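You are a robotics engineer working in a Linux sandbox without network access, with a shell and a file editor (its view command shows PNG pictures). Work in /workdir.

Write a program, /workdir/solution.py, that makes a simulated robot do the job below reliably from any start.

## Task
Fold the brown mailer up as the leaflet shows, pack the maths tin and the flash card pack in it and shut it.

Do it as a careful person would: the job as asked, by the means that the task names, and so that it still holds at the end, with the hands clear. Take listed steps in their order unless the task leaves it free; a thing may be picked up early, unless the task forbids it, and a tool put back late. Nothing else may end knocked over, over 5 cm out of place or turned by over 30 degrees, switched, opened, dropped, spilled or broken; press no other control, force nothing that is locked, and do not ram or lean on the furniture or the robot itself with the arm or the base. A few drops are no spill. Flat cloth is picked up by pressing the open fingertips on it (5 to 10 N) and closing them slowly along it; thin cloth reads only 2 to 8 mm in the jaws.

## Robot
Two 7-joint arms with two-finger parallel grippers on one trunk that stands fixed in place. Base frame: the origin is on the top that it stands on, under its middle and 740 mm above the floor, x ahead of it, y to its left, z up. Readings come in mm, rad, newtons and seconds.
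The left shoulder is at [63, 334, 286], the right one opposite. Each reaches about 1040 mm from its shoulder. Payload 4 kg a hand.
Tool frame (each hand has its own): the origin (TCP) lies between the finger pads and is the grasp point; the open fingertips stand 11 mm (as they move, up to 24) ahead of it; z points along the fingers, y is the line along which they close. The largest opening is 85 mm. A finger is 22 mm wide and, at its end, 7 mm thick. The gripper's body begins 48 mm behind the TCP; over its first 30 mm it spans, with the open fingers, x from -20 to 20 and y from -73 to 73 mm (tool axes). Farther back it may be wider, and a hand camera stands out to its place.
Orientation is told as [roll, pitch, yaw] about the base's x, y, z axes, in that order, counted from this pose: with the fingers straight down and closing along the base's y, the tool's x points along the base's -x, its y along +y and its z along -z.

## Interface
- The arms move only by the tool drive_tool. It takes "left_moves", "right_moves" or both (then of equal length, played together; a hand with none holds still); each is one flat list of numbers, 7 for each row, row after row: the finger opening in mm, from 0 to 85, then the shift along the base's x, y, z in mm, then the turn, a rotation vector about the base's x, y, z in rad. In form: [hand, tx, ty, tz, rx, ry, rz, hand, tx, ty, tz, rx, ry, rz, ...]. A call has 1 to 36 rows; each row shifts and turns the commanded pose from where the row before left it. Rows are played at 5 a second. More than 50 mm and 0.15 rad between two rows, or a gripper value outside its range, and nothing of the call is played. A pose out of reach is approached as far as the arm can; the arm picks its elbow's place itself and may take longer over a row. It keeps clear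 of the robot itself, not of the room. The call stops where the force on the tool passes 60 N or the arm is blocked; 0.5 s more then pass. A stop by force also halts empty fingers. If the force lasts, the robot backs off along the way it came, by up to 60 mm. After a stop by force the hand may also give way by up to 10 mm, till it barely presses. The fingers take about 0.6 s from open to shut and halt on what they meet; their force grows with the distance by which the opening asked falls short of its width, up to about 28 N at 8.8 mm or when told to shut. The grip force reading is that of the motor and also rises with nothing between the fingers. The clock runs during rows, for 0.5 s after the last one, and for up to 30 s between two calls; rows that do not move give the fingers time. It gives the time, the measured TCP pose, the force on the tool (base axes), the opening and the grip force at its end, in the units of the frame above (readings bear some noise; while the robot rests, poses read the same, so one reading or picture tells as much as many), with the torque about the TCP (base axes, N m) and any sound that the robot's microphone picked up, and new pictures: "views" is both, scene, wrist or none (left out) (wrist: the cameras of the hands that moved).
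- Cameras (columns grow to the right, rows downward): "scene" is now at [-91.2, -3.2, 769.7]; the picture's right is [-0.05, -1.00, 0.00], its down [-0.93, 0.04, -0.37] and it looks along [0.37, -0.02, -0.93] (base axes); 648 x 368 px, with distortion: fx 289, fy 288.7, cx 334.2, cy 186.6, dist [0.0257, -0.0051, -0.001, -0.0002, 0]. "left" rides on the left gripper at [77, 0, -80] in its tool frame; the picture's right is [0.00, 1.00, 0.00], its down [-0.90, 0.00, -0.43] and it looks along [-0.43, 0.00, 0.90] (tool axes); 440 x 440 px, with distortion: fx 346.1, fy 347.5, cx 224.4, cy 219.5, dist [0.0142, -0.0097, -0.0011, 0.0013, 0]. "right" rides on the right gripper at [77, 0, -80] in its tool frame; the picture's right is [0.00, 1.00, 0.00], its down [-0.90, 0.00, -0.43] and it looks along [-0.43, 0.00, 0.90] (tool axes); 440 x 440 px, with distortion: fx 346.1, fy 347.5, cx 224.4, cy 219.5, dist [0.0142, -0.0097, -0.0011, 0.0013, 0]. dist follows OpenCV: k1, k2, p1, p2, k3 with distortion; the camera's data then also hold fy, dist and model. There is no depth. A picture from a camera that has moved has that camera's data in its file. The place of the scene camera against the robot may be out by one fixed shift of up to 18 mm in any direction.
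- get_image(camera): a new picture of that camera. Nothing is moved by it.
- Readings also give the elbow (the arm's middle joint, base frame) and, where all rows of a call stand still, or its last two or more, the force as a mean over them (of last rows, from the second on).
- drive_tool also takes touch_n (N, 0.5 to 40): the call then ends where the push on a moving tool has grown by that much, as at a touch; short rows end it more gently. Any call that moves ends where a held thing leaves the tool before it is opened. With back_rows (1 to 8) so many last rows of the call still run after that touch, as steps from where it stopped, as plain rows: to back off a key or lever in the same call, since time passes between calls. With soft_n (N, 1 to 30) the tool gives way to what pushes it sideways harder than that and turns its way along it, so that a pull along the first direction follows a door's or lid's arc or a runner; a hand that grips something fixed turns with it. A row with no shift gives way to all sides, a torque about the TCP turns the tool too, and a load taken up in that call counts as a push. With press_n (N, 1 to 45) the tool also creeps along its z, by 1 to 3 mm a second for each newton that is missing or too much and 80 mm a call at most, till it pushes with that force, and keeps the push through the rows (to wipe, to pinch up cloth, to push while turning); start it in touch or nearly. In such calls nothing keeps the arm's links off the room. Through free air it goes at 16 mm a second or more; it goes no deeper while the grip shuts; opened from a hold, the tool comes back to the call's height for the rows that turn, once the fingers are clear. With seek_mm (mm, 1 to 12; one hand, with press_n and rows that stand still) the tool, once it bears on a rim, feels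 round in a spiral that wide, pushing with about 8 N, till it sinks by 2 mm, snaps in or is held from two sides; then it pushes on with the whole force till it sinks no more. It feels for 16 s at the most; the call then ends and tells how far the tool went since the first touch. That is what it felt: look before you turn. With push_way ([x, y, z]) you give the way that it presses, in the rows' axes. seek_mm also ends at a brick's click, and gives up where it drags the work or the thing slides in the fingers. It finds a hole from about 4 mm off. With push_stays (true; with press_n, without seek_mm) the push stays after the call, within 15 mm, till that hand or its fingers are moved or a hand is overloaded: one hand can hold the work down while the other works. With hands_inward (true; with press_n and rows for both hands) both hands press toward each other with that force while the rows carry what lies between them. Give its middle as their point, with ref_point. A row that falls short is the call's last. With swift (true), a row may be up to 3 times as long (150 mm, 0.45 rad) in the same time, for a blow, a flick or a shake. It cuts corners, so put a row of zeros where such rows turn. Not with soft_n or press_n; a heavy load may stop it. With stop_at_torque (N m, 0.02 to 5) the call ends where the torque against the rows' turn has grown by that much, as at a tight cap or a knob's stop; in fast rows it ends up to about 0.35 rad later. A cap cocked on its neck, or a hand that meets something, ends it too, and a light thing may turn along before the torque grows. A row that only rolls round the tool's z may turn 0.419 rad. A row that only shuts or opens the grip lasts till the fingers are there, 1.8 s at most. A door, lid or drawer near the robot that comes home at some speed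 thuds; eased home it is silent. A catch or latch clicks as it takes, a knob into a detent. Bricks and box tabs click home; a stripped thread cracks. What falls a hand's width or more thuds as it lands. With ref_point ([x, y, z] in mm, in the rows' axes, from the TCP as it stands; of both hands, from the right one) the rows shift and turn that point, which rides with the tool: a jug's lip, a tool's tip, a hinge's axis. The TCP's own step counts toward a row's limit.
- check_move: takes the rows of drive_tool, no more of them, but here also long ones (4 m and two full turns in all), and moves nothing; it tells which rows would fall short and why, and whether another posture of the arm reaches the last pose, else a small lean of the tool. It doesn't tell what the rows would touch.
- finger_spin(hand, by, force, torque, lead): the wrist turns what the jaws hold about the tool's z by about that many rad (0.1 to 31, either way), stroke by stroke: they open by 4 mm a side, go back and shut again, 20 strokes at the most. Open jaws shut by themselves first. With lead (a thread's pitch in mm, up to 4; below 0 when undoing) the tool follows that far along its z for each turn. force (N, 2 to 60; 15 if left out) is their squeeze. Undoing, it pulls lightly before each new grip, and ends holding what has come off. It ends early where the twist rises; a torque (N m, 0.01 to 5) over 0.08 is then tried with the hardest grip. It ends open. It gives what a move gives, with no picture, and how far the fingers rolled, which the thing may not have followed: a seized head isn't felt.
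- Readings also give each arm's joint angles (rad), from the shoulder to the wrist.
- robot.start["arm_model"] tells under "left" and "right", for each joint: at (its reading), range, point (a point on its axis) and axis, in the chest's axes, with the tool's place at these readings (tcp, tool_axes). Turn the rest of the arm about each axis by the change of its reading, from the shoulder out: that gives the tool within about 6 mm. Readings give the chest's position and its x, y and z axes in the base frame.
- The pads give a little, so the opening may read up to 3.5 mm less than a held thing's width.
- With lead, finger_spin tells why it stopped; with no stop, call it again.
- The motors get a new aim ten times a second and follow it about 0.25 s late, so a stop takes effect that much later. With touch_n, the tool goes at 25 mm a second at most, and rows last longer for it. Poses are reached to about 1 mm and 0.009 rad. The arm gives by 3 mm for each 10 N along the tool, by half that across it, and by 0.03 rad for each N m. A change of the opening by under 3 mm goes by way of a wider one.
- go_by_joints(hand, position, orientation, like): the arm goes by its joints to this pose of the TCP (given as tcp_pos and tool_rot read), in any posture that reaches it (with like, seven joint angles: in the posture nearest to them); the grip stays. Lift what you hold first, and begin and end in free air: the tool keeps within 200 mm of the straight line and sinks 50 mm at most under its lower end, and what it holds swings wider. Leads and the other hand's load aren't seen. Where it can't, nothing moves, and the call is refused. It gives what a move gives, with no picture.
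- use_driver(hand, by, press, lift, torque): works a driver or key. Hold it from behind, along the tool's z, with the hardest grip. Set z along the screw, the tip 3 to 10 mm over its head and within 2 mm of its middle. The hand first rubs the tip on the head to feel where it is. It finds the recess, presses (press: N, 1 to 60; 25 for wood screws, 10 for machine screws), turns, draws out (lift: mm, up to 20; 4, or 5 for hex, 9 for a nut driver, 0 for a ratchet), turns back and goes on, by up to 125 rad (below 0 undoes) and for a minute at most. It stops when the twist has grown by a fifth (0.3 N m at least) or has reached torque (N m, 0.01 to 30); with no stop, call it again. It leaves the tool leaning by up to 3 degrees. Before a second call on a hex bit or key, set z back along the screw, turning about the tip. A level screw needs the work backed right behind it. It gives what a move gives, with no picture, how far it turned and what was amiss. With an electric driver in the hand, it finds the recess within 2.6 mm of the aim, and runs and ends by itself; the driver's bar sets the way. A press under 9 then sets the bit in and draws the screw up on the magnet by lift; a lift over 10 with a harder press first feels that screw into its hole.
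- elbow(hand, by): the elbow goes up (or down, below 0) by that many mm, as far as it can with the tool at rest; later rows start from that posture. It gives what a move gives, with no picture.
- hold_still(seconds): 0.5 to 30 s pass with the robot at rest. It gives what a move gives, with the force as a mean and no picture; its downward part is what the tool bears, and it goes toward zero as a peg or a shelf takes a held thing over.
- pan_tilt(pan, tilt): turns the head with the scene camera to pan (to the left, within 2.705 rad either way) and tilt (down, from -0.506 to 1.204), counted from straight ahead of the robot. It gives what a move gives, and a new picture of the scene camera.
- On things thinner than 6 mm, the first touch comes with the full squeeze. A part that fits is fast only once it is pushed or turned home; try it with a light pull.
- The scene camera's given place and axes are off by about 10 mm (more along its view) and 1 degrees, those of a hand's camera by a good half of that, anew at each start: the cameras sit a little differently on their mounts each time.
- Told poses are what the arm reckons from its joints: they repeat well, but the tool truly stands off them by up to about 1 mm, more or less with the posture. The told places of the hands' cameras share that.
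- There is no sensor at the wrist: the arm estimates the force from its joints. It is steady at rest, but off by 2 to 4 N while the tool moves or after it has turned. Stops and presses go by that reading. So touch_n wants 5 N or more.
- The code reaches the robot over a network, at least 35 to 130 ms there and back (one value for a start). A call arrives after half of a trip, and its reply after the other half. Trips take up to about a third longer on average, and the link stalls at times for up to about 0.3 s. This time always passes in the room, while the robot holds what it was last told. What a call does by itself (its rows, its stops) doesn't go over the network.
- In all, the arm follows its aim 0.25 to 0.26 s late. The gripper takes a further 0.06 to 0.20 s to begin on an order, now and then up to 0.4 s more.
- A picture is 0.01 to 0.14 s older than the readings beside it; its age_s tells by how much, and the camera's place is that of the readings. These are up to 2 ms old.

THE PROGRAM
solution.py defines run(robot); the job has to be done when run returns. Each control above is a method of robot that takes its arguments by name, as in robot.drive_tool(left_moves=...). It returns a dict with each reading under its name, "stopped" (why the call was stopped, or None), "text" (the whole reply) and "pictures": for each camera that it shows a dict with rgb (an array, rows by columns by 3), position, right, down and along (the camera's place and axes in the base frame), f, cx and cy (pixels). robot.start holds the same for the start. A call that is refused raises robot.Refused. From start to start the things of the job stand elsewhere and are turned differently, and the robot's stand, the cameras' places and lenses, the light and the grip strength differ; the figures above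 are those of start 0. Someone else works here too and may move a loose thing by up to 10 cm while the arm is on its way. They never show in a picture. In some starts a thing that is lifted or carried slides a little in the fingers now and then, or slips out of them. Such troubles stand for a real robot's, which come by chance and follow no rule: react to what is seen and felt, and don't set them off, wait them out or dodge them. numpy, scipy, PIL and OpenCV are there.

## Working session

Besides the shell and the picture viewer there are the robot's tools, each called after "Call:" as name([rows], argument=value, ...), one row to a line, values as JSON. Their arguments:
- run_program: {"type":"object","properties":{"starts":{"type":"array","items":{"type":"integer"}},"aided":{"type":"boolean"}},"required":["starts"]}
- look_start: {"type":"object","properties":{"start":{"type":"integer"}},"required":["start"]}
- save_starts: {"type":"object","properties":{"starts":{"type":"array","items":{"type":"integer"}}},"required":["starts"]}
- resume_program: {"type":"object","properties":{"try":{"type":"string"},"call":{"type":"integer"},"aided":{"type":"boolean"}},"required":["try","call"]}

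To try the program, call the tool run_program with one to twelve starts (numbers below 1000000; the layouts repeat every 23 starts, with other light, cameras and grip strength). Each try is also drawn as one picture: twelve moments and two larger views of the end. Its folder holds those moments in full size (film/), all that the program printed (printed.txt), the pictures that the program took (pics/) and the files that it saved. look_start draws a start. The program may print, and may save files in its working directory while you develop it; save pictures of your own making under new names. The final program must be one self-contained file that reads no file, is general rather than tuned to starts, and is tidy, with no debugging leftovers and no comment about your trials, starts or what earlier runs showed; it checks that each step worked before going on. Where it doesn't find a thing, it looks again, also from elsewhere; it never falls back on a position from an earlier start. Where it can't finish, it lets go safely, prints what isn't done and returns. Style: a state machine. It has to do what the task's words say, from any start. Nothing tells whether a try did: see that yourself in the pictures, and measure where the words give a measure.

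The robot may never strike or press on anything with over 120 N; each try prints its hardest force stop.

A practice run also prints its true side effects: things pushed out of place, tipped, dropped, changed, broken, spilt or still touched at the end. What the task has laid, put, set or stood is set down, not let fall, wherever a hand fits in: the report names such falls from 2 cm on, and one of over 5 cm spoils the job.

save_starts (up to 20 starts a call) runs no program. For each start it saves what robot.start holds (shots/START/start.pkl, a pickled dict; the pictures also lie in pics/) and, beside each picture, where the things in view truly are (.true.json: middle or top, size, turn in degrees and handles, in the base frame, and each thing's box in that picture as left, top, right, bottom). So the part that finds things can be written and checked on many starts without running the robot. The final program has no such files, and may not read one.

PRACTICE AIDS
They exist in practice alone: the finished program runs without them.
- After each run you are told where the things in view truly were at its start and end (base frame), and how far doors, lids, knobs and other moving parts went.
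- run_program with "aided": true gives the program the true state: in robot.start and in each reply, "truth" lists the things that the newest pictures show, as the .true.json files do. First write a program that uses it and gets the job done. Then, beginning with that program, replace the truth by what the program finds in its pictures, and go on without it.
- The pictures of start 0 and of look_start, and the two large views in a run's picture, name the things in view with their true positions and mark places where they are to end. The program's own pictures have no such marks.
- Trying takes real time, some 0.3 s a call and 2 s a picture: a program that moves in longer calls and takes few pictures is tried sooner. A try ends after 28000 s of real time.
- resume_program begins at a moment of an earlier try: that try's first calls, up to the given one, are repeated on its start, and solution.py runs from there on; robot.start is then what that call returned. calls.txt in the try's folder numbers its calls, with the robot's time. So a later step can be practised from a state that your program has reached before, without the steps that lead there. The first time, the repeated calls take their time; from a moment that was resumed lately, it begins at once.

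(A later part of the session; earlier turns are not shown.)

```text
truly, at the end (base frame, mm): brown mailer middle [242.0, 0.0, 2.0], turned 54.0 degrees; brown mailer right wall top middle [304.0, 85.0, 65.0], turned to 88.7 degrees (shut 90.0, open 0.0); brown mailer right outer wall middle [306.0, 87.0, 33.0], turned to 89.6 degrees (shut 90.0, open 0.0); brown mailer right inner wall middle [302.0, 82.0, 34.0], turned to 90.7 degrees (shut 90.0, open 0.0); brown mailer right lid wing middle [297.0, 73.0, 43.0], turned to 103.2 degrees (shut 90.0, open 0.0); brown mailer right front ear middle [336.0, 61.0, 34.0], turned to 89.5 degrees (shut 90.0, open 0.0); brown mailer tuck flap middle [294.0, -38.0, 39.0], turned to 90.4 degrees (shut 90.0, open 0.0); brown mailer front wall middle [298.0, -41.0, 33.0], turned to 84.9 degrees (shut 90.0, open 0.0); brown mailer left front ear middle [212.0, -108.0, 34.0], turned to 89.5 degrees (shut 90.0, open 0.0); brown mailer left wall top middle [180.0, -85.0, 64.0], turned to 92.2 degrees (shut 90.0, open 0.0); brown mailer left lid wing middle [188.0, -75.0, 43.0], turned to 101.3 degrees (shut 90.0, open 0.0); brown mailer lid middle [241.0, 0.0, 66.0], turned to 88.4 degrees (shut 90.0, open 0.0); brown mailer left inner wall middle [182.0, -82.0, 33.0], turned to 87.2 degrees (shut 90.0, open 0.0); brown mailer left outer wall middle [178.0, -88.0, 33.0], turned to 89.6 degrees (shut 90.0, open 0.0); brown mailer back wall middle [188.0, 39.0, 33.0], turned to 90.3 degrees (shut 90.0, open 0.0)
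truly, parts that move: brown mailer front wall turns from 90 (shut) to 0 (open) degrees: 0 at the start, 0 to 89.9 on the way, 84.9 at the end; brown mailer left front ear turns from 90 (shut) to 0 (open) degrees: -0 at the start, -0 to 151.8 on the way, 89.5 at the end; brown mailer right front ear turns from 90 (shut) to 0 (open) degrees: -0 at the start, -0 to 152.9 on the way, 89.5 at the end; brown mailer left outer wall turns from 90 (shut) to 0 (open) degrees: 0 at the start, 0 to 90.4 on the way, 89.6 at the end; brown mailer left wall top turns from 90 (shut) to 0 (open) degrees: 0 at the start, 0 to 98.5 on the way, 92.2 at the end; brown mailer right inner wall turns from 90 (shut) to 0 (open) degrees: 0 at the start, 0 to 110 on the way, 90.7 at the end; brown mailer right outer wall turns from 90 (shut) to 0 (open) degrees: 0 at the start, 0 to 90.4 on the way, 89.6 at the end; brown mailer left inner wall turns from 90 (shut) to 0 (open) degrees: 0 at the start, 0 to 108.9 on the way, 87.2 at the end
The mailer is folded, packed and shut.

start 213: the program ran to its end; ended at 614 s after 313 calls; force stops 0; side effects: none; picture: runs/096_start213/film.png
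truly, at the start (base frame, mm): brown mailer middle [211.0, 50.0, 2.0], turned 96.0 degrees; maths tin middle [217.0, -380.0, 9.0], turned 85.0 degrees; brown mailer inside top [207.0, 49.0, 3.0], turned 96.0 degrees; flash card pack middle [216.0, 397.0, 9.0], turned -144.0 degrees; brown mailer left front ear middle [320.0, -75.0, 2.0], turned to -0.0 degrees (shut 90.0, open 0.0); brown mailer right front ear middle [294.0, 193.0, 2.0], turned to -0.0 degrees (shut 90.0, open 0.0); brown mailer left inner wall middle [231.0, -158.0, 2.0], turned to 0.0 degrees (shut 90.0, open 0.0); brown mailer left wall top middle [228.0, -124.0, 2.0], turned to 0.0 degrees (shut 90.0, open 0.0); brown mailer left outer wall middle [225.0, -90.0, 2.0], turned to 0.0 degrees (shut 90.0, open 0.0); brown mailer front wall middle [308.0, 59.0, 2.0], turned to 0.0 degrees (shut 90.0, open 0.0); brown mailer right inner wall middle [191.0, 258.0, 2.0], turned to 0.0 degrees (shut 90.0, open 0.0); brown mailer right wall top middle [194.0, 224.0, 2.0], turned to 0.0 degrees (shut 90.0, open 0.0); brown mailer right outer wall middle [198.0, 189.0, 2.0], turned to 0.0 degrees (shut 90.0, open 0.0); brown mailer left back ear middle [128.0, -94.0, 2.0], turned to 0.0 degrees (shut 90.0, open 0.0)
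truly, at the end (base frame, mm): brown mailer middle [233.0, 1.0, 2.0], turned 53.0 degrees; brown mailer right wall top middle [296.0, 85.0, 65.0], turned to 90.9 degrees (shut 90.0, open 0.0); brown mailer right outer wall middle [298.0, 88.0, 33.0], turned to 89.5 degrees (shut 90.0, open 0.0); brown mailer right lid wing middle [287.0, 75.0, 44.0], turned to 103.2 degrees (shut 90.0, open 0.0); brown mailer right inner wall middle [294.0, 82.0, 33.0], turned to 88.4 degrees (shut 90.0, open 0.0); brown mailer right front ear middle [327.0, 61.0, 34.0], turned to 89.5 degrees (shut 90.0, open 0.0); brown mailer tuck flap middle [283.0, -37.0, 40.0], turned to 88.6 degrees (shut 90.0, open 0.0); brown mailer front wall middle [288.0, -41.0, 33.0], turned to 84.8 degrees (shut 90.0, open 0.0); brown mailer left front ear middle [201.0, -107.0, 34.0], turned to 89.5 degrees (shut 90.0, open 0.0); brown mailer left wall top middle [170.0, -83.0, 64.0], turned to 91.6 degrees (shut 90.0, open 0.0); brown mailer lid middle [230.0, 3.0, 66.0], turned to 89.9 degrees (shut 90.0, open 0.0); brown mailer left lid wing middle [177.0, -73.0, 43.0], turned to 101.2 degrees (shut 90.0, open 0.0); brown mailer left inner wall middle [172.0, -80.0, 33.0], turned to 87.7 degrees (shut 90.0, open 0.0); brown mailer left outer wall middle [168.0, -86.0, 33.0], turned to 89.5 degrees (shut 90.0, open 0.0); brown mailer back wall middle [179.0, 41.0, 33.0], turned to 88.4 degrees (shut 90.0, open 0.0)
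truly, parts that move: brown mailer left front ear turns from 90 (shut) to 0 (open) degrees: -0 at the start, -0 to 152 on the way, 89.5 at the end; brown mailer right front ear turns from 90 (shut) to 0 (open) degrees: -0 at the start, -0 to 148.9 on the way, 89.5 at the end; brown mailer left inner wall turns from 90 (shut) to 0 (open) degrees: 0 at the start, 0 to 108.8 on the way, 87.7 at the end; brown mailer left wall top turns from 90 (shut) to 0 (open) degrees: 0 at the start, 0 to 99.3 on the way, 91.6 at the end; brown mailer left outer wall turns from 90 (shut) to 0 (open) degrees: 0 at the start, -0.1 to 90.4 on the way, 89.5 at the end; brown mailer front wall turns from 90 (shut) to 0 (open) degrees: 0 at the start, 0 to 90.1 on the way, 84.8 at the end; brown mailer right inner wall turns from 90 (shut) to 0 (open) degrees: 0 at the start, 0 to 109.8 on the way, 88.4 at the end; brown mailer right wall top turns from 90 (shut) to 0 (open) degrees: 0 at the start, 0 to 95.2 on the way, 90.9 at the end
The mailer is folded, packed and shut.

start 214: the program ran to its end; ended at 626 s after 331 calls; force stops 0; side effects: none; picture: runs/096_start214/film.png
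truly, at the start (base frame, mm): brown mailer middle [158.0, 3.0, 2.0], turned 106.0 degrees; maths tin middle [240.0, -347.0, 9.0], turned 147.0 degrees; brown mailer inside top [154.0, 2.0, 3.0], turned 106.0 degrees; flash card pack middle [207.0, 407.0, 9.0], turned -49.0 degrees; brown mailer left front ear middle [289.0, -99.0, 2.0], turned to -0.0 degrees (shut 90.0, open 0.0); brown mailer left inner wall middle [217.0, -198.0, 2.0], turned to 0.0 degrees (shut 90.0, open 0.0); brown mailer left wall top middle [207.0, -165.0, 2.0], turned to 0.0 degrees (shut 90.0, open 0.0); brown mailer left outer wall middle [197.0, -131.0, 2.0], turned to 0.0 degrees (shut 90.0, open 0.0); brown mailer front wall middle [252.0, 30.0, 2.0], turned to 0.0 degrees (shut 90.0, open 0.0); brown mailer right front ear middle [213.0, 160.0, 2.0], turned to -0.0 degrees (shut 90.0, open 0.0); brown mailer left back ear middle [103.0, -154.0, 2.0], turned to 0.0 degrees (shut 90.0, open 0.0)
truly, at the end (base frame, mm): brown mailer middle [237.0, 2.0, 2.0], turned 55.0 degrees; brown mailer right wall top middle [298.0, 88.0, 64.0], turned to 92.5 degrees (shut 90.0, open 0.0); brown mailer right outer wall middle [300.0, 91.0, 33.0], turned to 89.6 degrees (shut 90.0, open 0.0); brown mailer right lid wing middle [289.0, 77.0, 44.0], turned to 103.1 degrees (shut 90.0, open 0.0); brown mailer right inner wall middle [296.0, 85.0, 33.0], turned to 86.8 degrees (shut 90.0, open 0.0); brown mailer right front ear middle [330.0, 65.0, 34.0], turned to 89.5 degrees (shut 90.0, open 0.0); brown mailer tuck flap middle [289.0, -34.0, 41.0], turned to 88.9 degrees (shut 90.0, open 0.0); brown mailer front wall middle [294.0, -38.0, 33.0], turned to 85.1 degrees (shut 90.0, open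 0.0); brown mailer left front ear middle [209.0, -106.0, 34.0], turned to 89.5 degrees (shut 90.0, open 0.0); brown mailer left wall top middle [176.0, -84.0, 64.0], turned to 93.0 degrees (shut 90.0, open 0.0); brown mailer lid middle [235.0, 4.0, 67.0], turned to 89.5 degrees (shut 90.0, open 0.0); brown mailer left lid wing middle [183.0, -73.0, 44.0], turned to 101.2 degrees (shut 90.0, open 0.0); brown mailer left inner wall middle [179.0, -81.0, 33.0], turned to 86.3 degrees (shut 90.0, open 0.0); brown mailer left outer wall middle [175.0, -87.0, 33.0], turned to 89.6 degrees (shut 90.0, open 0.0); brown mailer back wall middle [182.0, 41.0, 33.0], turned to 88.6 degrees (shut 90.0, open 0.0)
truly, parts that move: brown mailer left front ear turns from 90 (shut) to 0 (open) degrees: -0 at the start, -0 to 151.3 on the way, 89.5 at the end; brown mailer left inner wall turns from 90 (shut) to 0 (open) degrees: 0 at the start, 0 to 109.5 on the way, 86.3 at the end; brown mailer left wall top turns from 90 (shut) to 0 (open) degrees: 0 at the start, 0 to 98.6 on the way, 93 at the end; brown mailer left outer wall turns from 90 (shut) to 0 (open) degrees: 0 at the start, 0 to 90.4 on the way, 89.6 at the end; brown mailer front wall turns from 90 (shut) to 0 (open) degrees: 0 at the start, 0 to 90.4 on the way, 85.1 at the end; brown mailer right front ear turns from 90 (shut) to 0 (open) degrees: -0 at the start, -0 to 149.9 on the way, 89.5 at the end; brown mailer left back ear turns from 90 (shut) to 0 (open) degrees: 0 at the start, -0.2 to 144 on the way, 89.6 at the end; brown mailer right outer wall turns from 90 (shut) to 0 (open) degrees: 0 at the start, 0 to 90.4 on the way, 89.6 at the end
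The mailer is folded, packed and shut.

start 215: the program ran to its end; ended at 703 s after 368 calls; force stops 0; side effects: none; picture: runs/096_start215/film.png
truly, at the start (base frame, mm): brown mailer middle [257.0, -74.0, 2.0], turned 87.0 degrees; maths tin middle [307.0, -410.0, 9.0], turned 103.0 degrees; brown mailer inside top [253.0, -74.0, 3.0], turned 87.0 degrees; flash card pack middle [168.0, 232.0, 9.0], turned 145.0 degrees; brown mailer left front ear middle [346.0, -214.0, 2.0], turned to -0.0 degrees (shut 90.0, open 0.0); brown mailer left inner wall middle [245.0, -283.0, 2.0], turned to 0.0 degrees (shut 90.0, open 0.0); brown mailer right front ear middle [362.0, 55.0, 2.0], turned to -0.0 degrees (shut 90.0, open 0.0); brown mailer left wall top middle [247.0, -249.0, 2.0], turned to 0.0 degrees (shut 90.0, open 0.0); brown mailer left outer wall middle [249.0, -214.0, 2.0], turned to 0.0 degrees (shut 90.0, open 0.0); brown mailer front wall middle [355.0, -80.0, 2.0], turned to 0.0 degrees (shut 90.0, open 0.0); brown mailer right outer wall middle [266.0, 66.0, 2.0], turned to 0.0 degrees (shut 90.0, open 0.0); brown mailer right wall top middle [268.0, 100.0, 2.0], turned to 0.0 degrees (shut 90.0, open 0.0); brown mailer right inner wall middle [270.0, 135.0, 2.0], turned to 0.0 degrees (shut 90.0, open 0.0); brown mailer left back ear middle [153.0, -203.0, 2.0], turned to 0.0 degrees (shut 90.0, open 0.0)
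truly, at the end (base frame, mm): brown mailer middle [230.0, 2.0, 2.0], turned 54.0 degrees; brown mailer right wall top middle [293.0, 87.0, 64.0], turned to 91.9 degrees (shut 90.0, open 0.0); brown mailer right outer wall middle [295.0, 90.0, 33.0], turned to 89.6 degrees (shut 90.0, open 0.0); brown mailer right front ear middle [324.0, 64.0, 34.0], turned to 89.5 degrees (shut 90.0, open 0.0); brown mailer right inner wall middle [290.0, 84.0, 33.0], turned to 87.4 degrees (shut 90.0, open 0.0); brown mailer right lid wing middle [285.0, 76.0, 43.0], turned to 103.1 degrees (shut 90.0, open 0.0); brown mailer front wall middle [286.0, -39.0, 33.0], turned to 85.0 degrees (shut 90.0, open 0.0); brown mailer tuck flap middle [282.0, -35.0, 39.0], turned to 89.4 degrees (shut 90.0, open 0.0); brown mailer left front ear middle [200.0, -106.0, 34.0], turned to 89.5 degrees (shut 90.0, open 0.0); brown mailer left wall top middle [168.0, -82.0, 64.0], turned to 92.1 degrees (shut 90.0, open 0.0); brown mailer lid middle [229.0, 4.0, 66.0], turned to 89.3 degrees (shut 90.0, open 0.0); brown mailer left lid wing middle [176.0, -72.0, 43.0], turned to 101.3 degrees (shut 90.0, open 0.0); brown mailer left inner wall middle [170.0, -79.0, 33.0], turned to 87.2 degrees (shut 90.0, open 0.0); brown mailer left outer wall middle [166.0, -85.0, 33.0], turned to 89.6 degrees (shut 90.0, open 0.0); brown mailer back wall middle [177.0, 42.0, 33.0], turned to 89.5 degrees (shut 90.0, open 0.0)
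truly, parts that move: brown mailer left front ear turns from 90 (shut) to 0 (open) degrees: -0 at the start, -0 to 152 on the way, 89.5 at the end; brown mailer left inner wall turns from 90 (shut) to 0 (open) degrees: 0 at the start, 0 to 106.4 on the way, 87.2 at the end; brown mailer right front ear turns from 90 (shut) to 0 (open) degrees: -0 at the start, -0 to 150.5 on the way, 89.5 at the end; brown mailer left wall top turns from 90 (shut) to 0 (open) degrees: 0 at the start, 0 to 99.3 on the way, 92.1 at the end; brown mailer left outer wall turns from 90 (shut) to 0 (open) degrees: 0 at the start, 0 to 90.4 on the way, 89.6 at the end; brown mailer front wall turns from 90 (shut) to 0 (open) degrees: 0 at the start, 0 to 90.1 on the way, 85 at the end; brown mailer right outer wall turns from 90 (shut) to 0 (open) degrees: 0 at the start, 0 to 90.4 on the way, 89.6 at the end; brown mailer right wall top turns from 90 (shut) to 0 (open) degrees: 0 at the start, 0 to 97.1 on the way, 91.9 at the end
Could not make room: stopped in row 7 (left hand): the held thing left the tool; the commanded pose is now the measured one
The mailer is folded, packed and shut.

start 216: the program ran to its end; ended at 811 s after 422 calls; force stops 0; side effects: none; picture: runs/096_start216/film.png
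truly, at the start (base frame, mm): brown mailer middle [167.0, -82.0, 2.0], turned 101.0 degrees; maths tin middle [177.0, -522.0, 9.0], turned 64.0 degrees; brown mailer inside top [163.0, -82.0, 3.0], turned 101.0 degrees; flash card pack middle [74.0, 208.0, 9.0], turned -142.0 degrees; brown mailer front wall middle [263.0, -63.0, 2.0], turned to 0.0 degrees (shut 90.0, open 0.0); brown mailer left front ear middle [288.0, -195.0, 2.0], turned to -0.0 degrees (shut 90.0, open 0.0); brown mailer right front ear middle [236.0, 69.0, 2.0], turned to -0.0 degrees (shut 90.0, open 0.0)
truly, at the end (base frame, mm): brown mailer middle [222.0, -1.0, 2.0], turned 53.0 degrees; brown mailer right wall top middle [285.0, 84.0, 64.0], turned to 92.3 degrees (shut 90.0, open 0.0); brown mailer right outer wall middle [287.0, 86.0, 33.0], turned to 89.6 degrees (shut 90.0, open 0.0); brown mailer right front ear middle [316.0, 60.0, 34.0], turned to 89.5 degrees (shut 90.0, open 0.0); brown mailer right inner wall middle [283.0, 81.0, 33.0], turned to 87.1 degrees (shut 90.0, open 0.0); brown mailer right lid wing middle [276.0, 73.0, 43.0], turned to 103.2 degrees (shut 90.0, open 0.0); brown mailer front wall middle [277.0, -42.0, 33.0], turned to 85.1 degrees (shut 90.0, open 0.0); brown mailer tuck flap middle [272.0, -38.0, 39.0], turned to 88.6 degrees (shut 90.0, open 0.0); brown mailer left front ear middle [190.0, -108.0, 34.0], turned to 89.5 degrees (shut 90.0, open 0.0); brown mailer left wall top middle [159.0, -85.0, 64.0], turned to 93.0 degrees (shut 90.0, open 0.0); brown mailer lid middle [219.0, 1.0, 66.0], turned to 90.0 degrees (shut 90.0, open 0.0); brown mailer left lid wing middle [166.0, -74.0, 43.0], turned to 101.4 degrees (shut 90.0, open 0.0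); brown mailer left inner wall middle [161.0, -82.0, 33.0], turned to 86.3 degrees (shut 90.0, open 0.0); brown mailer left outer wall middle [157.0, -88.0, 33.0], turned to 89.6 degrees (shut 90.0, open 0.0); brown mailer back wall middle [168.0, 40.0, 33.0], turned to 88.7 degrees (shut 90.0, open 0.0)
truly, parts that move: brown mailer front wall turns from 90 (shut) to 0 (open) degrees: 0 at the start, 0 to 90 on the way, 85.1 at the end; brown mailer left front ear turns from 90 (shut) to 0 (open) degrees: -0 at the start, -0 to 152 on the way, 89.5 at the end; brown mailer right front ear turns from 90 (shut) to 0 (open) degrees: -0 at the start, -0 to 151.4 on the way, 89.5 at the end; brown mailer right outer wall turns from 90 (shut) to 0 (open) degrees: 0 at the start, 0 to 90.4 on the way, 89.6 at the end; brown mailer right wall top turns from 90 (shut) to 0 (open) degrees: 0 at the start, 0 to 96.4 on the way, 92.3 at the end; brown mailer right inner wall turns from 90 (shut) to 0 (open) degrees: 0 at the start, 0 to 108.2 on the way, 87.1 at the end; brown mailer back wall turns from 90 (shut) to 0 (open) degrees: -0 at the start, -0 to 134.7 on the way, 88.7 at the end; brown mailer right back ear turns from 90 (shut) to 0 (open) degrees: 0 at the start, -0.7 to 146.6 on the way, 89.6 at the end
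Could not pack the flash cards: stopped in row 9 (left hand): the held thing left the tool; the commanded pose is now the measured one
Could not pack the flash cards: stopped in row 7 (left hand): the held thing left the tool; the commanded pose is now the measured one
The mailer is folded, packed and shut.

start 217: the program ran to its end; ended at 661 s after 332 calls; force stops 0; side effects: none; picture: runs/096_start217/film.png
truly, at the start (base frame, mm): brown mailer middle [147.0, 118.0, 2.0], turned 81.0 degrees; maths tin middle [7.0, -119.0, 9.0], turned 150.0 degrees; brown mailer inside top [143.0, 119.0, 3.0], turned 81.0 degrees; flash card pack middle [218.0, 460.0, 9.0], turned -151.0 degrees; brown mailer left front ear middle [221.0, -31.0, 2.0], turned to -0.0 degrees (shut 90.0, open 0.0); brown mailer front wall middle [244.0, 102.0, 2.0], turned to 0.0 degrees (shut 90.0, open 0.0); brown mailer left outer wall middle [125.0, -20.0, 2.0], turned to 0.0 degrees (shut 90.0, open 0.0); brown mailer right front ear middle [265.0, 235.0, 2.0], turned to -0.0 degrees (shut 90.0, open 0.0); brown mailer left wall top middle [119.0, -55.0, 2.0], turned to 0.0 degrees (shut 90.0, open 0.0); brown mailer left inner wall middle [113.0, -89.0, 2.0], turned to 0.0 degrees (shut 90.0, open 0.0); brown mailer right outer wall middle [170.0, 256.0, 2.0], turned to 0.0 degrees (shut 90.0, open 0.0); brown mailer right wall top middle [176.0, 290.0, 2.0], turned to 0.0 degrees (shut 90.0, open 0.0); brown mailer back wall middle [51.0, 134.0, 2.0], turned to -0.0 degrees (shut 90.0, open 0.0); brown mailer right inner wall middle [182.0, 324.0, 2.0], turned to 0.0 degrees (shut 90.0, open 0.0)
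truly, at the end (base frame, mm): brown mailer middle [232.0, 3.0, 2.0], turned 54.0 degrees; brown mailer right wall top middle [294.0, 89.0, 65.0], turned to 90.2 degrees (shut 90.0, open 0.0); brown mailer right outer wall middle [296.0, 92.0, 33.0], turned to 89.5 degrees (shut 90.0, open 0.0); brown mailer right front ear middle [326.0, 66.0, 34.0], turned to 89.5 degrees (shut 90.0, open 0.0); brown mailer right lid wing middle [285.0, 78.0, 44.0], turned to 103.2 degrees (shut 90.0, open 0.0); brown mailer right inner wall middle [291.0, 86.0, 33.0], turned to 89.2 degrees (shut 90.0, open 0.0); brown mailer tuck flap middle [283.0, -33.0, 40.0], turned to 88.4 degrees (shut 90.0, open 0.0); brown mailer front wall middle [289.0, -37.0, 33.0], turned to 84.7 degrees (shut 90.0, open 0.0); brown mailer left front ear middle [203.0, -105.0, 34.0], turned to 89.5 degrees (shut 90.0, open 0.0); brown mailer left wall top middle [171.0, -82.0, 65.0], turned to 90.1 degrees (shut 90.0, open 0.0); brown mailer lid middle [229.0, 5.0, 66.0], turned to 89.9 degrees (shut 90.0, open 0.0); brown mailer left lid wing middle [178.0, -71.0, 43.0], turned to 101.5 degrees (shut 90.0, open 0.0); brown mailer left outer wall middle [169.0, -85.0, 33.0], turned to 89.5 degrees (shut 90.0, open 0.0); brown mailer back wall middle [177.0, 43.0, 33.0], turned to 88.3 degrees (shut 90.0, open 0.0)
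truly, parts that move: brown mailer left front ear turns from 90 (shut) to 0 (open) degrees: -0 at the start, -0 to 152 on the way, 89.5 at the end; brown mailer front wall turns from 90 (shut) to 0 (open) degrees: 0 at the start, 0 to 89.8 on the way, 84.7 at the end; brown mailer left outer wall turns from 90 (shut) to 0 (open) degrees: 0 at the start, 0 to 90.4 on the way, 89.5 at the end; brown mailer right front ear turns from 90 (shut) to 0 (open) degrees: -0 at the start, -0 to 152.5 on the way, 89.5 at the end; brown mailer left wall top turns from 90 (shut) to 0 (open) degrees: 0 at the start, 0 to 99.4 on the way, 90.1 at the end; brown mailer left inner wall turns from 90 (shut) to 0 (open) degrees: 0 at the start, 0 to 108.3 on the way, 89.2 at the end; brown mailer right outer wall turns from 90 (shut) to 0 (open) degrees: 0 at the start, 0 to 90.4 on the way, 89.5 at the end; brown mailer right wall top turns from 90 (shut) to 0 (open) degrees: 0 at the start, 0 to 93.9 on the way, 90.2 at the end
The mailer is folded, packed and shut.

start 218: the program ran to its end; ended at 675 s after 353 calls; force stops 0; side effects: none; picture: runs/096_start218/film.png
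truly, at the start (base frame, mm): brown mailer middle [140.0, 35.0, 2.0], turned 85.0 degrees; maths tin middle [235.0, -346.0, 9.0], turned 144.0 degrees; brown mailer inside top [136.0, 35.0, 3.0], turned 85.0 degrees; flash card pack middle [189.0, 441.0, 9.0], turned -34.0 degrees; brown mailer left front ear middle [226.0, -107.0, 2.0], turned to -0.0 degrees (shut 90.0, open 0.0); brown mailer front wall middle [238.0, 27.0, 2.0], turned to 0.0 degrees (shut 90.0, open 0.0); brown mailer left outer wall middle [129.0, -105.0, 2.0], turned to 0.0 degrees (shut 90.0, open 0.0); brown mailer left wall top middle [126.0, -139.0, 2.0], turned to 0.0 degrees (shut 90.0, open 0.0)
truly, at the end (base frame, mm): brown mailer middle [236.0, 5.0, 2.0], turned 55.0 degrees; brown mailer right wall top middle [297.0, 91.0, 65.0], turned to 89.8 degrees (shut 90.0, open 0.0); brown mailer right outer wall middle [299.0, 94.0, 33.0], turned to 89.5 degrees (shut 90.0, open 0.0); brown mailer right front ear middle [329.0, 68.0, 34.0], turned to 89.5 degrees (shut 90.0, open 0.0); brown mailer right lid wing middle [289.0, 80.0, 43.0], turned to 103.1 degrees (shut 90.0, open 0.0); brown mailer right inner wall middle [295.0, 88.0, 34.0], turned to 89.5 degrees (shut 90.0, open 0.0); brown mailer tuck flap middle [288.0, -31.0, 39.0], turned to 89.4 degrees (shut 90.0, open 0.0); brown mailer front wall middle [293.0, -35.0, 33.0], turned to 84.7 degrees (shut 90.0, open 0.0); brown mailer left front ear middle [208.0, -103.0, 34.0], turned to 89.5 degrees (shut 90.0, open 0.0); brown mailer left wall top middle [176.0, -80.0, 65.0], turned to 89.3 degrees (shut 90.0, open 0.0); brown mailer lid middle [235.0, 7.0, 66.0], turned to 89.3 degrees (shut 90.0, open 0.0); brown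 mailer left lid wing middle [183.0, -70.0, 43.0], turned to 101.3 degrees (shut 90.0, open 0.0); brown mailer left outer wall middle [174.0, -83.0, 33.0], turned to 89.5 degrees (shut 90.0, open 0.0); brown mailer back wall middle [182.0, 44.0, 33.0], turned to 89.4 degrees (shut 90.0, open 0.0)
truly, parts that move: brown mailer left front ear turns from 90 (shut) to 0 (open) degrees: -0 at the start, -0 to 150.4 on the way, 89.5 at the end; brown mailer front wall turns from 90 (shut) to 0 (open) degrees: 0 at the start, 0 to 90.1 on the way, 84.7 at the end; brown mailer left outer wall turns from 90 (shut) to 0 (open) degrees: 0 at the start, 0 to 90.4 on the way, 89.5 at the end; brown mailer left wall top turns from 90 (shut) to 0 (open) degrees: 0 at the start, 0 to 98.5 on the way, 89.3 at the end; brown mailer right outer wall turns from 90 (shut) to 0 (open) degrees: 0 at the start, 0 to 90.4 on the way, 89.5 at the end; brown mailer right front ear turns from 90 (shut) to 0 (open) degrees: -0 at the start, -0 to 152.2 on the way, 89.5 at the end; brown mailer right wall top turns from 90 (shut) to 0 (open) degrees: 0 at the start, 0 to 92.9 on the way, 89.8 at the end; brown mailer back wall turns from 90 (shut) to 0 (open) degrees: -0 at the start, -0 to 131.8 on the way, 89.4 at the end
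The mailer is folded, packed and shut.
```

```bash
cd /workdir; ls runs/096_start216 runs/096_start216/film; ls runs/096_start216/pics | grep png | tail -40 | tr '\n' ' '; cat dev/mont.py
```

```text
runs/096_start216:
calls.txt
film
film.png
pics
printed.txt
solution.py

runs/096_start216/film:
00_0s.png
01_80s.png
02_158s.png
03_215s.png
04_324s.png
05_423s.png
06_506s.png
07_594s.png
08_684s.png
09_724s.png
10_768s.png
11_811s.png
334_scene.png 335_scene.png 339_scene.png 340_left.png 342_left.png 344_left.png 355_scene.png 356_left.png 357_right.png 361_left.png 363_left.png 366_right.png 368_right.png 370_scene.png 371_scene.png 375_scene.png 376_left.png 378_left.png 380_left.png 382_left.png 387_left.png 391_scene.png 392_left.png 393_right.png 395_scene.png 396_right.png 399_scene.png 400_right.png 409_scene.png 410_left.png 411_right.png 413_scene.png 414_left.png 417_scene.png 418_left.png 428_scene.png 430_scene.png 444_scene.png 445_left.png 446_right.png import sys,cv2,numpy as np,os
# mont.py cols scale gain files...
cols=int(sys.argv[1]); sc=float(sys.argv[2]); g=float(sys.argv[3]); ims=[]
for f in sys.argv[4:]:
    im=cv2.imread(f); im=np.clip(im*g,0,255).astype('uint8'); im=cv2.resize(im,None,fx=sc,fy=sc,interpolation=cv2.INTER_CUBIC if sc>1 else cv2.INTER_AREA)
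    cv2.putText(im,os.path.basename(f)[:-4],(4,16),0,0.5,(0,255,255),1); ims.append(im)
h=max(i.shape[0] for i in ims); w=max(i.shape[1] for i in ims)
out=np.zeros((h*-(-len(ims)//cols),w*cols,3),'uint8')
for k,i in enumerate(ims): out[k//cols*h:k//cols*h+i.shape[0],k%cols*w:k%cols*w+i.shape[1]]=i
cv2.imwrite('/workdir/pics/a.png',out)
```

View /workdir/runs/096_start216/film.png

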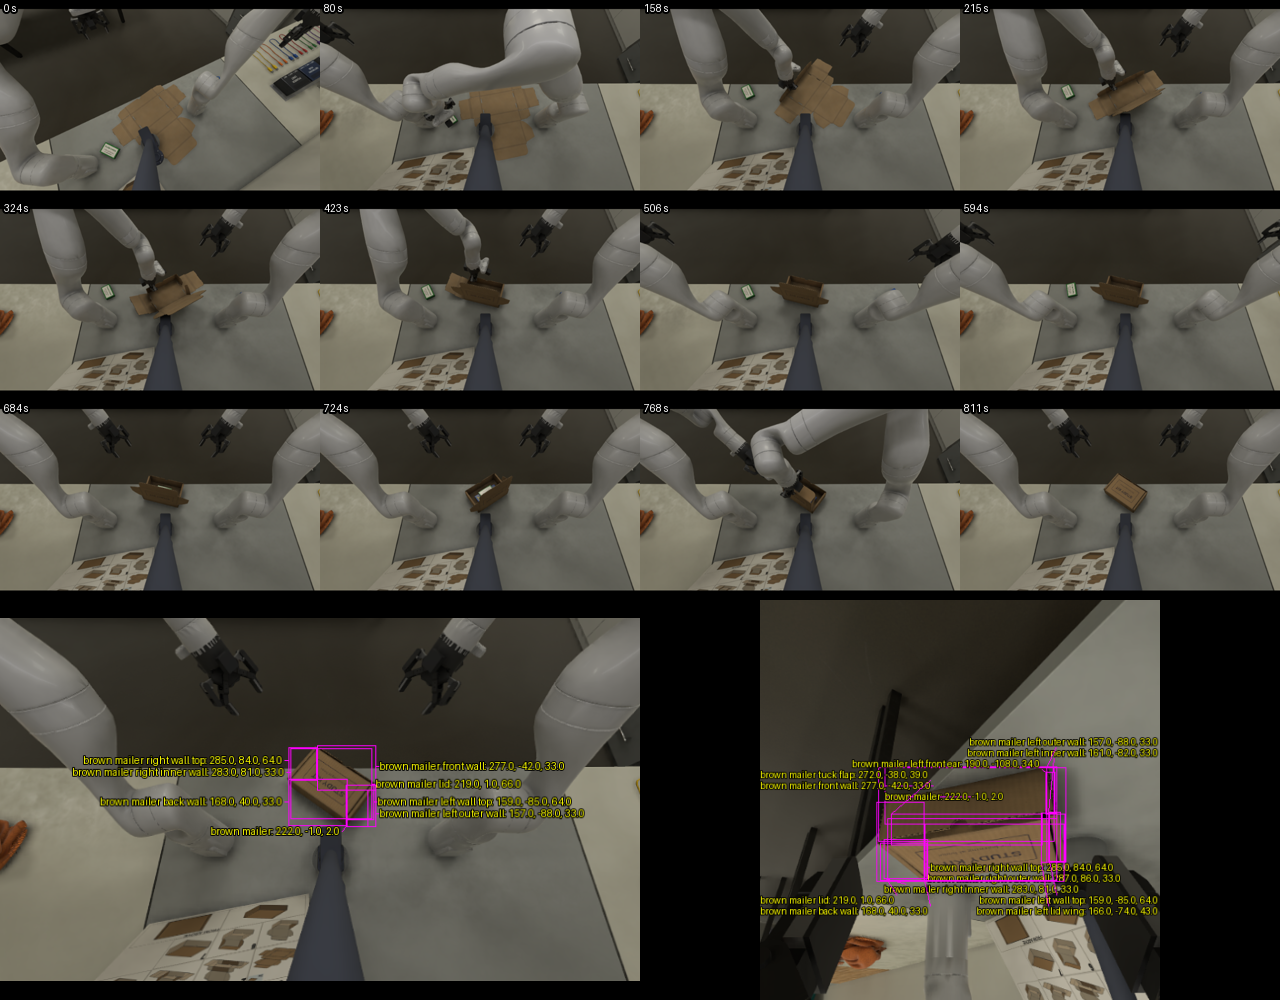

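```bash
cd /workdir; cat > dev/ends.py <<'E'
import sys,glob,cv2,numpy as np,os
tiles=[]
for d in sorted(glob.glob(f'/workdir/runs/{sys.argv[1]}_start*')):
    fs=sorted(glob.glob(d+'/pics/*.png')); cams=[os.path.basename(f)[4:-4] for f in fs]
    # the wing step begins: scene,left,right, scene,right, scene,right
    pat=['scene','left','right','scene','right','scene','right']
    k=[i for i in range(len(cams)) if cams[i:i+7]==pat and i>len(cams)-45][0]
    for f in (fs[k-1],fs[-2]):
        im=cv2.imread(f).astype(float); im=np.clip(im*210/np.percentile(im,97),0,255).astype('uint8'); im=cv2.resize(im,(300,300),interpolation=cv2.INTER_AREA)
        cv2.putText(im,d.split('start')[1]+' '+os.path.basename(f)[:-4],(4,16),0,0.5,(0,255,255),1); tiles.append(im)
while len(tiles)%6: tiles.append(tiles[0]*0)
cv2.imwrite('/workdir/pics/ends.png',np.vstack([np.hstack(tiles[i:i+6]) for i in range(0,len(tiles),6)]))
E
python3 dev/ends.py 096
```

```text
(no output)
```

View /workdir/pics/ends.png

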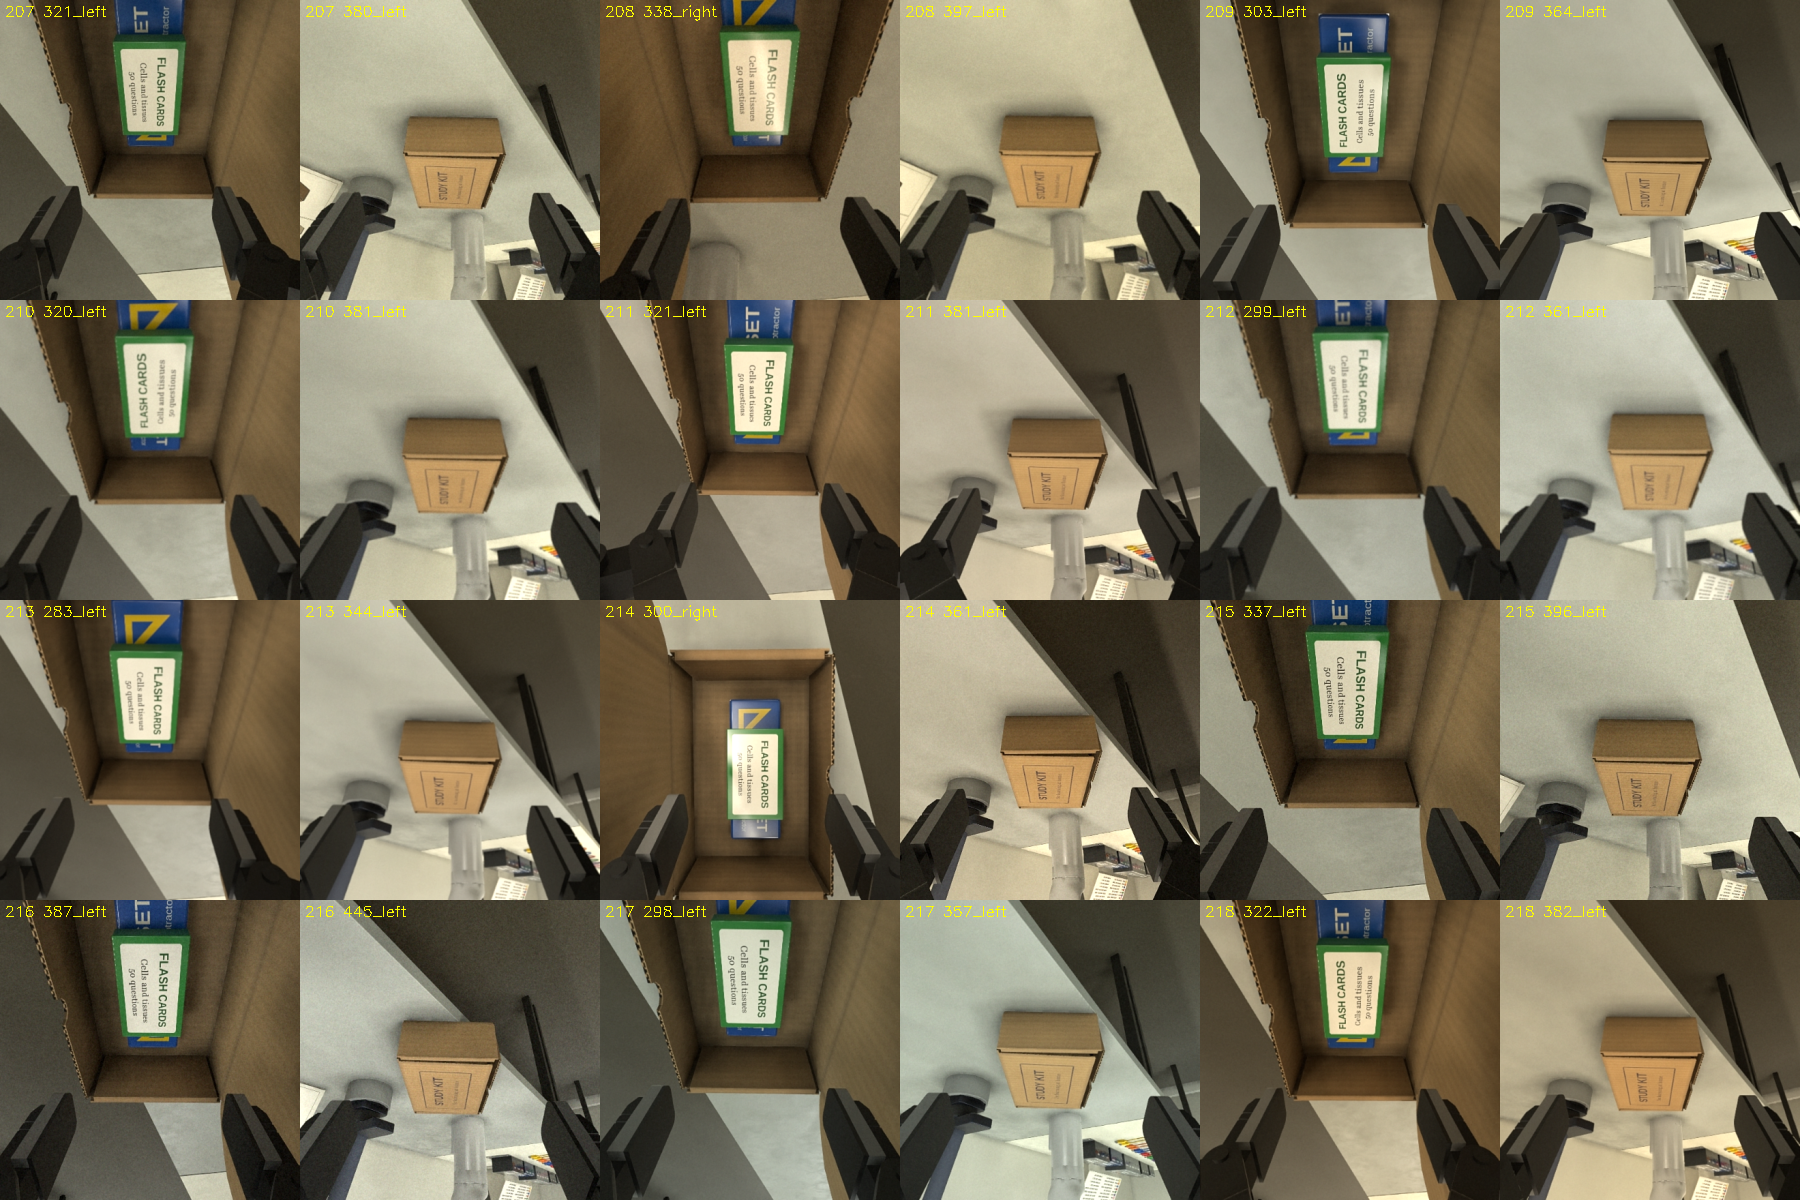

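Call:
run_program(starts=[219,220,221,222,223,224,225,226,227,228,229])

```text
start 219: the program ran to its end; ended at 639 s after 332 calls; force stops 0; side effects: none; picture: runs/097_start219/film.png
truly, at the start (base frame, mm): brown mailer middle [277.0, 90.0, 2.0], turned 107.0 degrees; maths tin middle [68.0, -205.0, 9.0], turned 10.0 degrees; brown mailer inside top [274.0, 89.0, 3.0], turned 107.0 degrees; flash card pack middle [339.0, 396.0, 9.0], turned 94.0 degrees; brown mailer left front ear middle [410.0, -10.0, 2.0], turned to -0.0 degrees (shut 90.0, open 0.0); brown mailer right front ear middle [330.0, 247.0, 2.0], turned to -0.0 degrees (shut 90.0, open 0.0); brown mailer left outer wall middle [319.0, -44.0, 2.0], turned to 0.0 degrees (shut 90.0, open 0.0); brown mailer left wall top middle [329.0, -77.0, 2.0], turned to 0.0 degrees (shut 90.0, open 0.0); brown mailer left inner wall middle [340.0, -110.0, 2.0], turned to 0.0 degrees (shut 90.0, open 0.0); brown mailer front wall middle [371.0, 119.0, 2.0], turned to 0.0 degrees (shut 90.0, open 0.0); brown mailer left back ear middle [225.0, -68.0, 2.0], turned to 0.0 degrees (shut 90.0, open 0.0); brown mailer right inner wall middle [215.0, 290.0, 2.0], turned to 0.0 degrees (shut 90.0, open 0.0); brown mailer right wall top middle [225.0, 257.0, 2.0], turned to 0.0 degrees (shut 90.0, open 0.0); brown mailer right outer wall middle [236.0, 224.0, 2.0], turned to 0.0 degrees (shut 90.0, open 0.0); brown mailer back wall middle [184.0, 61.0, 2.0], turned to -0.0 degrees (shut 90.0, open 0.0); brown mailer left lid wing middle [126.0, -83.0, 2.0], turned to 0.0 degrees (shut 90.0, open 0.0)
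truly, at the end (base frame, mm): brown mailer middle [216.0, 4.0, 2.0], turned 52.0 degrees; brown mailer right wall top middle [280.0, 87.0, 65.0], turned to 89.4 degrees (shut 90.0, open 0.0); brown mailer right outer wall middle [282.0, 90.0, 33.0], turned to 89.6 degrees (shut 90.0, open 0.0); brown mailer right front ear middle [311.0, 63.0, 34.0], turned to 89.5 degrees (shut 90.0, open 0.0); brown mailer right inner wall middle [278.0, 84.0, 34.0], turned to 90.0 degrees (shut 90.0, open 0.0); brown mailer right lid wing middle [272.0, 76.0, 43.0], turned to 103.2 degrees (shut 90.0, open 0.0); brown mailer tuck flap middle [267.0, -35.0, 40.0], turned to 90.2 degrees (shut 90.0, open 0.0); brown mailer front wall middle [271.0, -39.0, 33.0], turned to 84.8 degrees (shut 90.0, open 0.0); brown mailer left front ear middle [183.0, -104.0, 34.0], turned to 89.5 degrees (shut 90.0, open 0.0); brown mailer left wall top middle [152.0, -80.0, 65.0], turned to 91.0 degrees (shut 90.0, open 0.0); brown mailer lid middle [215.0, 5.0, 66.0], turned to 88.5 degrees (shut 90.0, open 0.0); brown mailer left lid wing middle [160.0, -70.0, 43.0], turned to 101.6 degrees (shut 90.0, open 0.0); brown mailer left inner wall middle [154.0, -77.0, 33.0], turned to 88.4 degrees (shut 90.0, open 0.0); brown mailer left outer wall middle [150.0, -82.0, 33.0], turned to 89.6 degrees (shut 90.0, open 0.0); brown mailer back wall middle [163.0, 44.0, 33.0], turned to 90.0 degrees (shut 90.0, open 0.0)
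truly, parts that move: brown mailer left front ear turns from 90 (shut) to 0 (open) degrees: -0 at the start, -0 to 152.3 on the way, 89.5 at the end; brown mailer right front ear turns from 90 (shut) to 0 (open) degrees: -0 at the start, -0 to 151.1 on the way, 89.5 at the end; brown mailer left outer wall turns from 90 (shut) to 0 (open) degrees: 0 at the start, 0 to 90.4 on the way, 89.6 at the end; brown mailer left wall top turns from 90 (shut) to 0 (open) degrees: 0 at the start, 0 to 98.7 on the way, 91 at the end; brown mailer left inner wall turns from 90 (shut) to 0 (open) degrees: 0 at the start, 0 to 109.5 on the way, 88.4 at the end; brown mailer front wall turns from 90 (shut) to 0 (open) degrees: 0 at the start, 0 to 90.6 on the way, 84.8 at the end; brown mailer left back ear turns from 90 (shut) to 0 (open) degrees: 0 at the start, 0 to 145.8 on the way, 89.6 at the end; brown mailer right inner wall turns from 90 (shut) to 0 (open) degrees: 0 at the start, 0 to 105.2 on the way, 90 at the end
The mailer is folded, packed and shut.

start 220: the program ran to its end; ended at 660 s after 332 calls; force stops 0; side effects: none; picture: runs/097_start220/film.png
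truly, at the start (base frame, mm): brown mailer middle [202.0, 140.0, 2.0], turned 68.0 degrees; maths tin middle [118.0, -191.0, 9.0], turned -135.0 degrees; brown mailer inside top [198.0, 142.0, 3.0], turned 68.0 degrees; flash card pack middle [313.0, 550.0, 9.0], turned -28.0 degrees; brown mailer front wall middle [293.0, 104.0, 2.0], turned to 0.0 degrees (shut 90.0, open 0.0); brown mailer left front ear middle [242.0, -21.0, 2.0], turned to -0.0 degrees (shut 90.0, open 0.0); brown mailer right front ear middle [342.0, 230.0, 2.0], turned to -0.0 degrees (shut 90.0, open 0.0); brown mailer left outer wall middle [150.0, 10.0, 2.0], turned to 0.0 degrees (shut 90.0, open 0.0); brown mailer left wall top middle [138.0, -22.0, 2.0], turned to 0.0 degrees (shut 90.0, open 0.0); brown mailer right outer wall middle [254.0, 271.0, 2.0], turned to 0.0 degrees (shut 90.0, open 0.0); brown mailer left inner wall middle [125.0, -54.0, 2.0], turned to 0.0 degrees (shut 90.0, open 0.0); brown mailer right wall top middle [266.0, 303.0, 2.0], turned to 0.0 degrees (shut 90.0, open 0.0); brown mailer back wall middle [111.0, 176.0, 2.0], turned to -0.0 degrees (shut 90.0, open 0.0); brown mailer right inner wall middle [279.0, 335.0, 2.0], turned to 0.0 degrees (shut 90.0, open 0.0)
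truly, at the end (base frame, mm): brown mailer middle [229.0, 1.0, 2.0], turned 53.0 degrees; brown mailer right wall top middle [291.0, 85.0, 64.0], turned to 92.6 degrees (shut 90.0, open 0.0); brown mailer right outer wall middle [293.0, 88.0, 33.0], turned to 89.6 degrees (shut 90.0, open 0.0); brown mailer right front ear middle [323.0, 62.0, 34.0], turned to 89.5 degrees (shut 90.0, open 0.0); brown mailer right inner wall middle [289.0, 82.0, 33.0], turned to 86.7 degrees (shut 90.0, open 0.0); brown mailer right lid wing middle [283.0, 75.0, 42.0], turned to 103.2 degrees (shut 90.0, open 0.0); brown mailer front wall middle [284.0, -40.0, 33.0], turned to 85.1 degrees (shut 90.0, open 0.0); brown mailer tuck flap middle [279.0, -37.0, 37.0], turned to 88.6 degrees (shut 90.0, open 0.0); brown mailer left front ear middle [197.0, -107.0, 34.0], turned to 89.5 degrees (shut 90.0, open 0.0); brown mailer left wall top middle [166.0, -84.0, 64.0], turned to 92.8 degrees (shut 90.0, open 0.0); brown mailer lid middle [227.0, 2.0, 65.0], turned to 90.4 degrees (shut 90.0, open 0.0); brown mailer left lid wing middle [173.0, -73.0, 42.0], turned to 101.7 degrees (shut 90.0, open 0.0); brown mailer left inner wall middle [168.0, -80.0, 33.0], turned to 86.5 degrees (shut 90.0, open 0.0); brown mailer left outer wall middle [164.0, -86.0, 33.0], turned to 89.6 degrees (shut 90.0, open 0.0); brown mailer back wall middle [175.0, 41.0, 33.0], turned to 89.4 degrees (shut 90.0, open 0.0)
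truly, parts that move: brown mailer front wall turns from 90 (shut) to 0 (open) degrees: 0 at the start, 0 to 90 on the way, 85.1 at the end; brown mailer left front ear turns from 90 (shut) to 0 (open) degrees: -0 at the start, -0 to 152.3 on the way, 89.5 at the end; brown mailer right front ear turns from 90 (shut) to 0 (open) degrees: -0 at the start, -0 to 151.7 on the way, 89.5 at the end; brown mailer left outer wall turns from 90 (shut) to 0 (open) degrees: 0 at the start, 0 to 90.4 on the way, 89.6 at the end; brown mailer left wall top turns from 90 (shut) to 0 (open) degrees: 0 at the start, 0 to 98.9 on the way, 92.8 at the end; brown mailer right outer wall turns from 90 (shut) to 0 (open) degrees: 0 at the start, 0 to 90.4 on the way, 89.6 at the end; brown mailer left inner wall turns from 90 (shut) to 0 (open) degrees: 0 at the start, 0 to 106.9 on the way, 86.5 at the end; brown mailer right wall top turns from 90 (shut) to 0 (open) degrees: 0 at the start, 0 to 96.4 on the way, 92.6 at the end
The mailer is folded, packed and shut.

start 221: the program ran to its end; ended at 662 s after 335 calls; force stops 0; side effects: none; picture: runs/097_start221/film.png
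truly, at the start (base frame, mm): brown mailer middle [205.0, 183.0, 2.0], turned 80.0 degrees; maths tin middle [174.0, -182.0, 9.0], turned -56.0 degrees; brown mailer inside top [201.0, 183.0, 3.0], turned 80.0 degrees; flash card pack middle [229.0, 561.0, 9.0], turned 25.0 degrees; brown mailer left front ear middle [277.0, 33.0, 2.0], turned to -0.0 degrees (shut 90.0, open 0.0); brown mailer front wall middle [302.0, 166.0, 2.0], turned to 0.0 degrees (shut 90.0, open 0.0); brown mailer left outer wall middle [181.0, 45.0, 2.0], turned to 0.0 degrees (shut 90.0, open 0.0); brown mailer left wall top middle [175.0, 11.0, 2.0], turned to 0.0 degrees (shut 90.0, open 0.0); brown mailer left inner wall middle [169.0, -23.0, 2.0], turned to 0.0 degrees (shut 90.0, open 0.0); brown mailer right front ear middle [324.0, 299.0, 2.0], turned to -0.0 degrees (shut 90.0, open 0.0); brown mailer left back ear middle [87.0, 67.0, 2.0], turned to 0.0 degrees (shut 90.0, open 0.0); brown mailer right inner wall middle [241.0, 389.0, 2.0], turned to 0.0 degrees (shut 90.0, open 0.0); brown mailer back wall middle [109.0, 200.0, 2.0], turned to -0.0 degrees (shut 90.0, open 0.0); brown mailer right wall top middle [235.0, 355.0, 2.0], turned to 0.0 degrees (shut 90.0, open 0.0); brown mailer right outer wall middle [229.0, 321.0, 2.0], turned to 0.0 degrees (shut 90.0, open 0.0)
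truly, at the end (base frame, mm): brown mailer middle [226.0, 3.0, 2.0], turned 53.0 degrees; brown mailer right wall top middle [289.0, 87.0, 64.0], turned to 91.2 degrees (shut 90.0, open 0.0); brown mailer right outer wall middle [291.0, 89.0, 33.0], turned to 89.5 degrees (shut 90.0, open 0.0); brown mailer right front ear middle [320.0, 63.0, 34.0], turned to 89.5 degrees (shut 90.0, open 0.0); brown mailer right inner wall middle [287.0, 84.0, 33.0], turned to 88.1 degrees (shut 90.0, open 0.0); brown mailer right lid wing middle [280.0, 77.0, 43.0], turned to 103.2 degrees (shut 90.0, open 0.0); brown mailer front wall middle [281.0, -39.0, 33.0], turned to 84.9 degrees (shut 90.0, open 0.0); brown mailer tuck flap middle [275.0, -35.0, 39.0], turned to 88.1 degrees (shut 90.0, open 0.0); brown mailer left front ear middle [193.0, -105.0, 34.0], turned to 89.5 degrees (shut 90.0, open 0.0); brown mailer left wall top middle [162.0, -81.0, 64.0], turned to 91.7 degrees (shut 90.0, open 0.0); brown mailer lid middle [223.0, 5.0, 66.0], turned to 90.4 degrees (shut 90.0, open 0.0); brown mailer left lid wing middle [169.0, -70.0, 43.0], turned to 101.3 degrees (shut 90.0, open 0.0); brown mailer left inner wall middle [164.0, -78.0, 33.0], turned to 87.7 degrees (shut 90.0, open 0.0); brown mailer left outer wall middle [160.0, -84.0, 33.0], turned to 89.5 degrees (shut 90.0, open 0.0); brown mailer back wall middle [172.0, 44.0, 33.0], turned to 88.3 degrees (shut 90.0, open 0.0)
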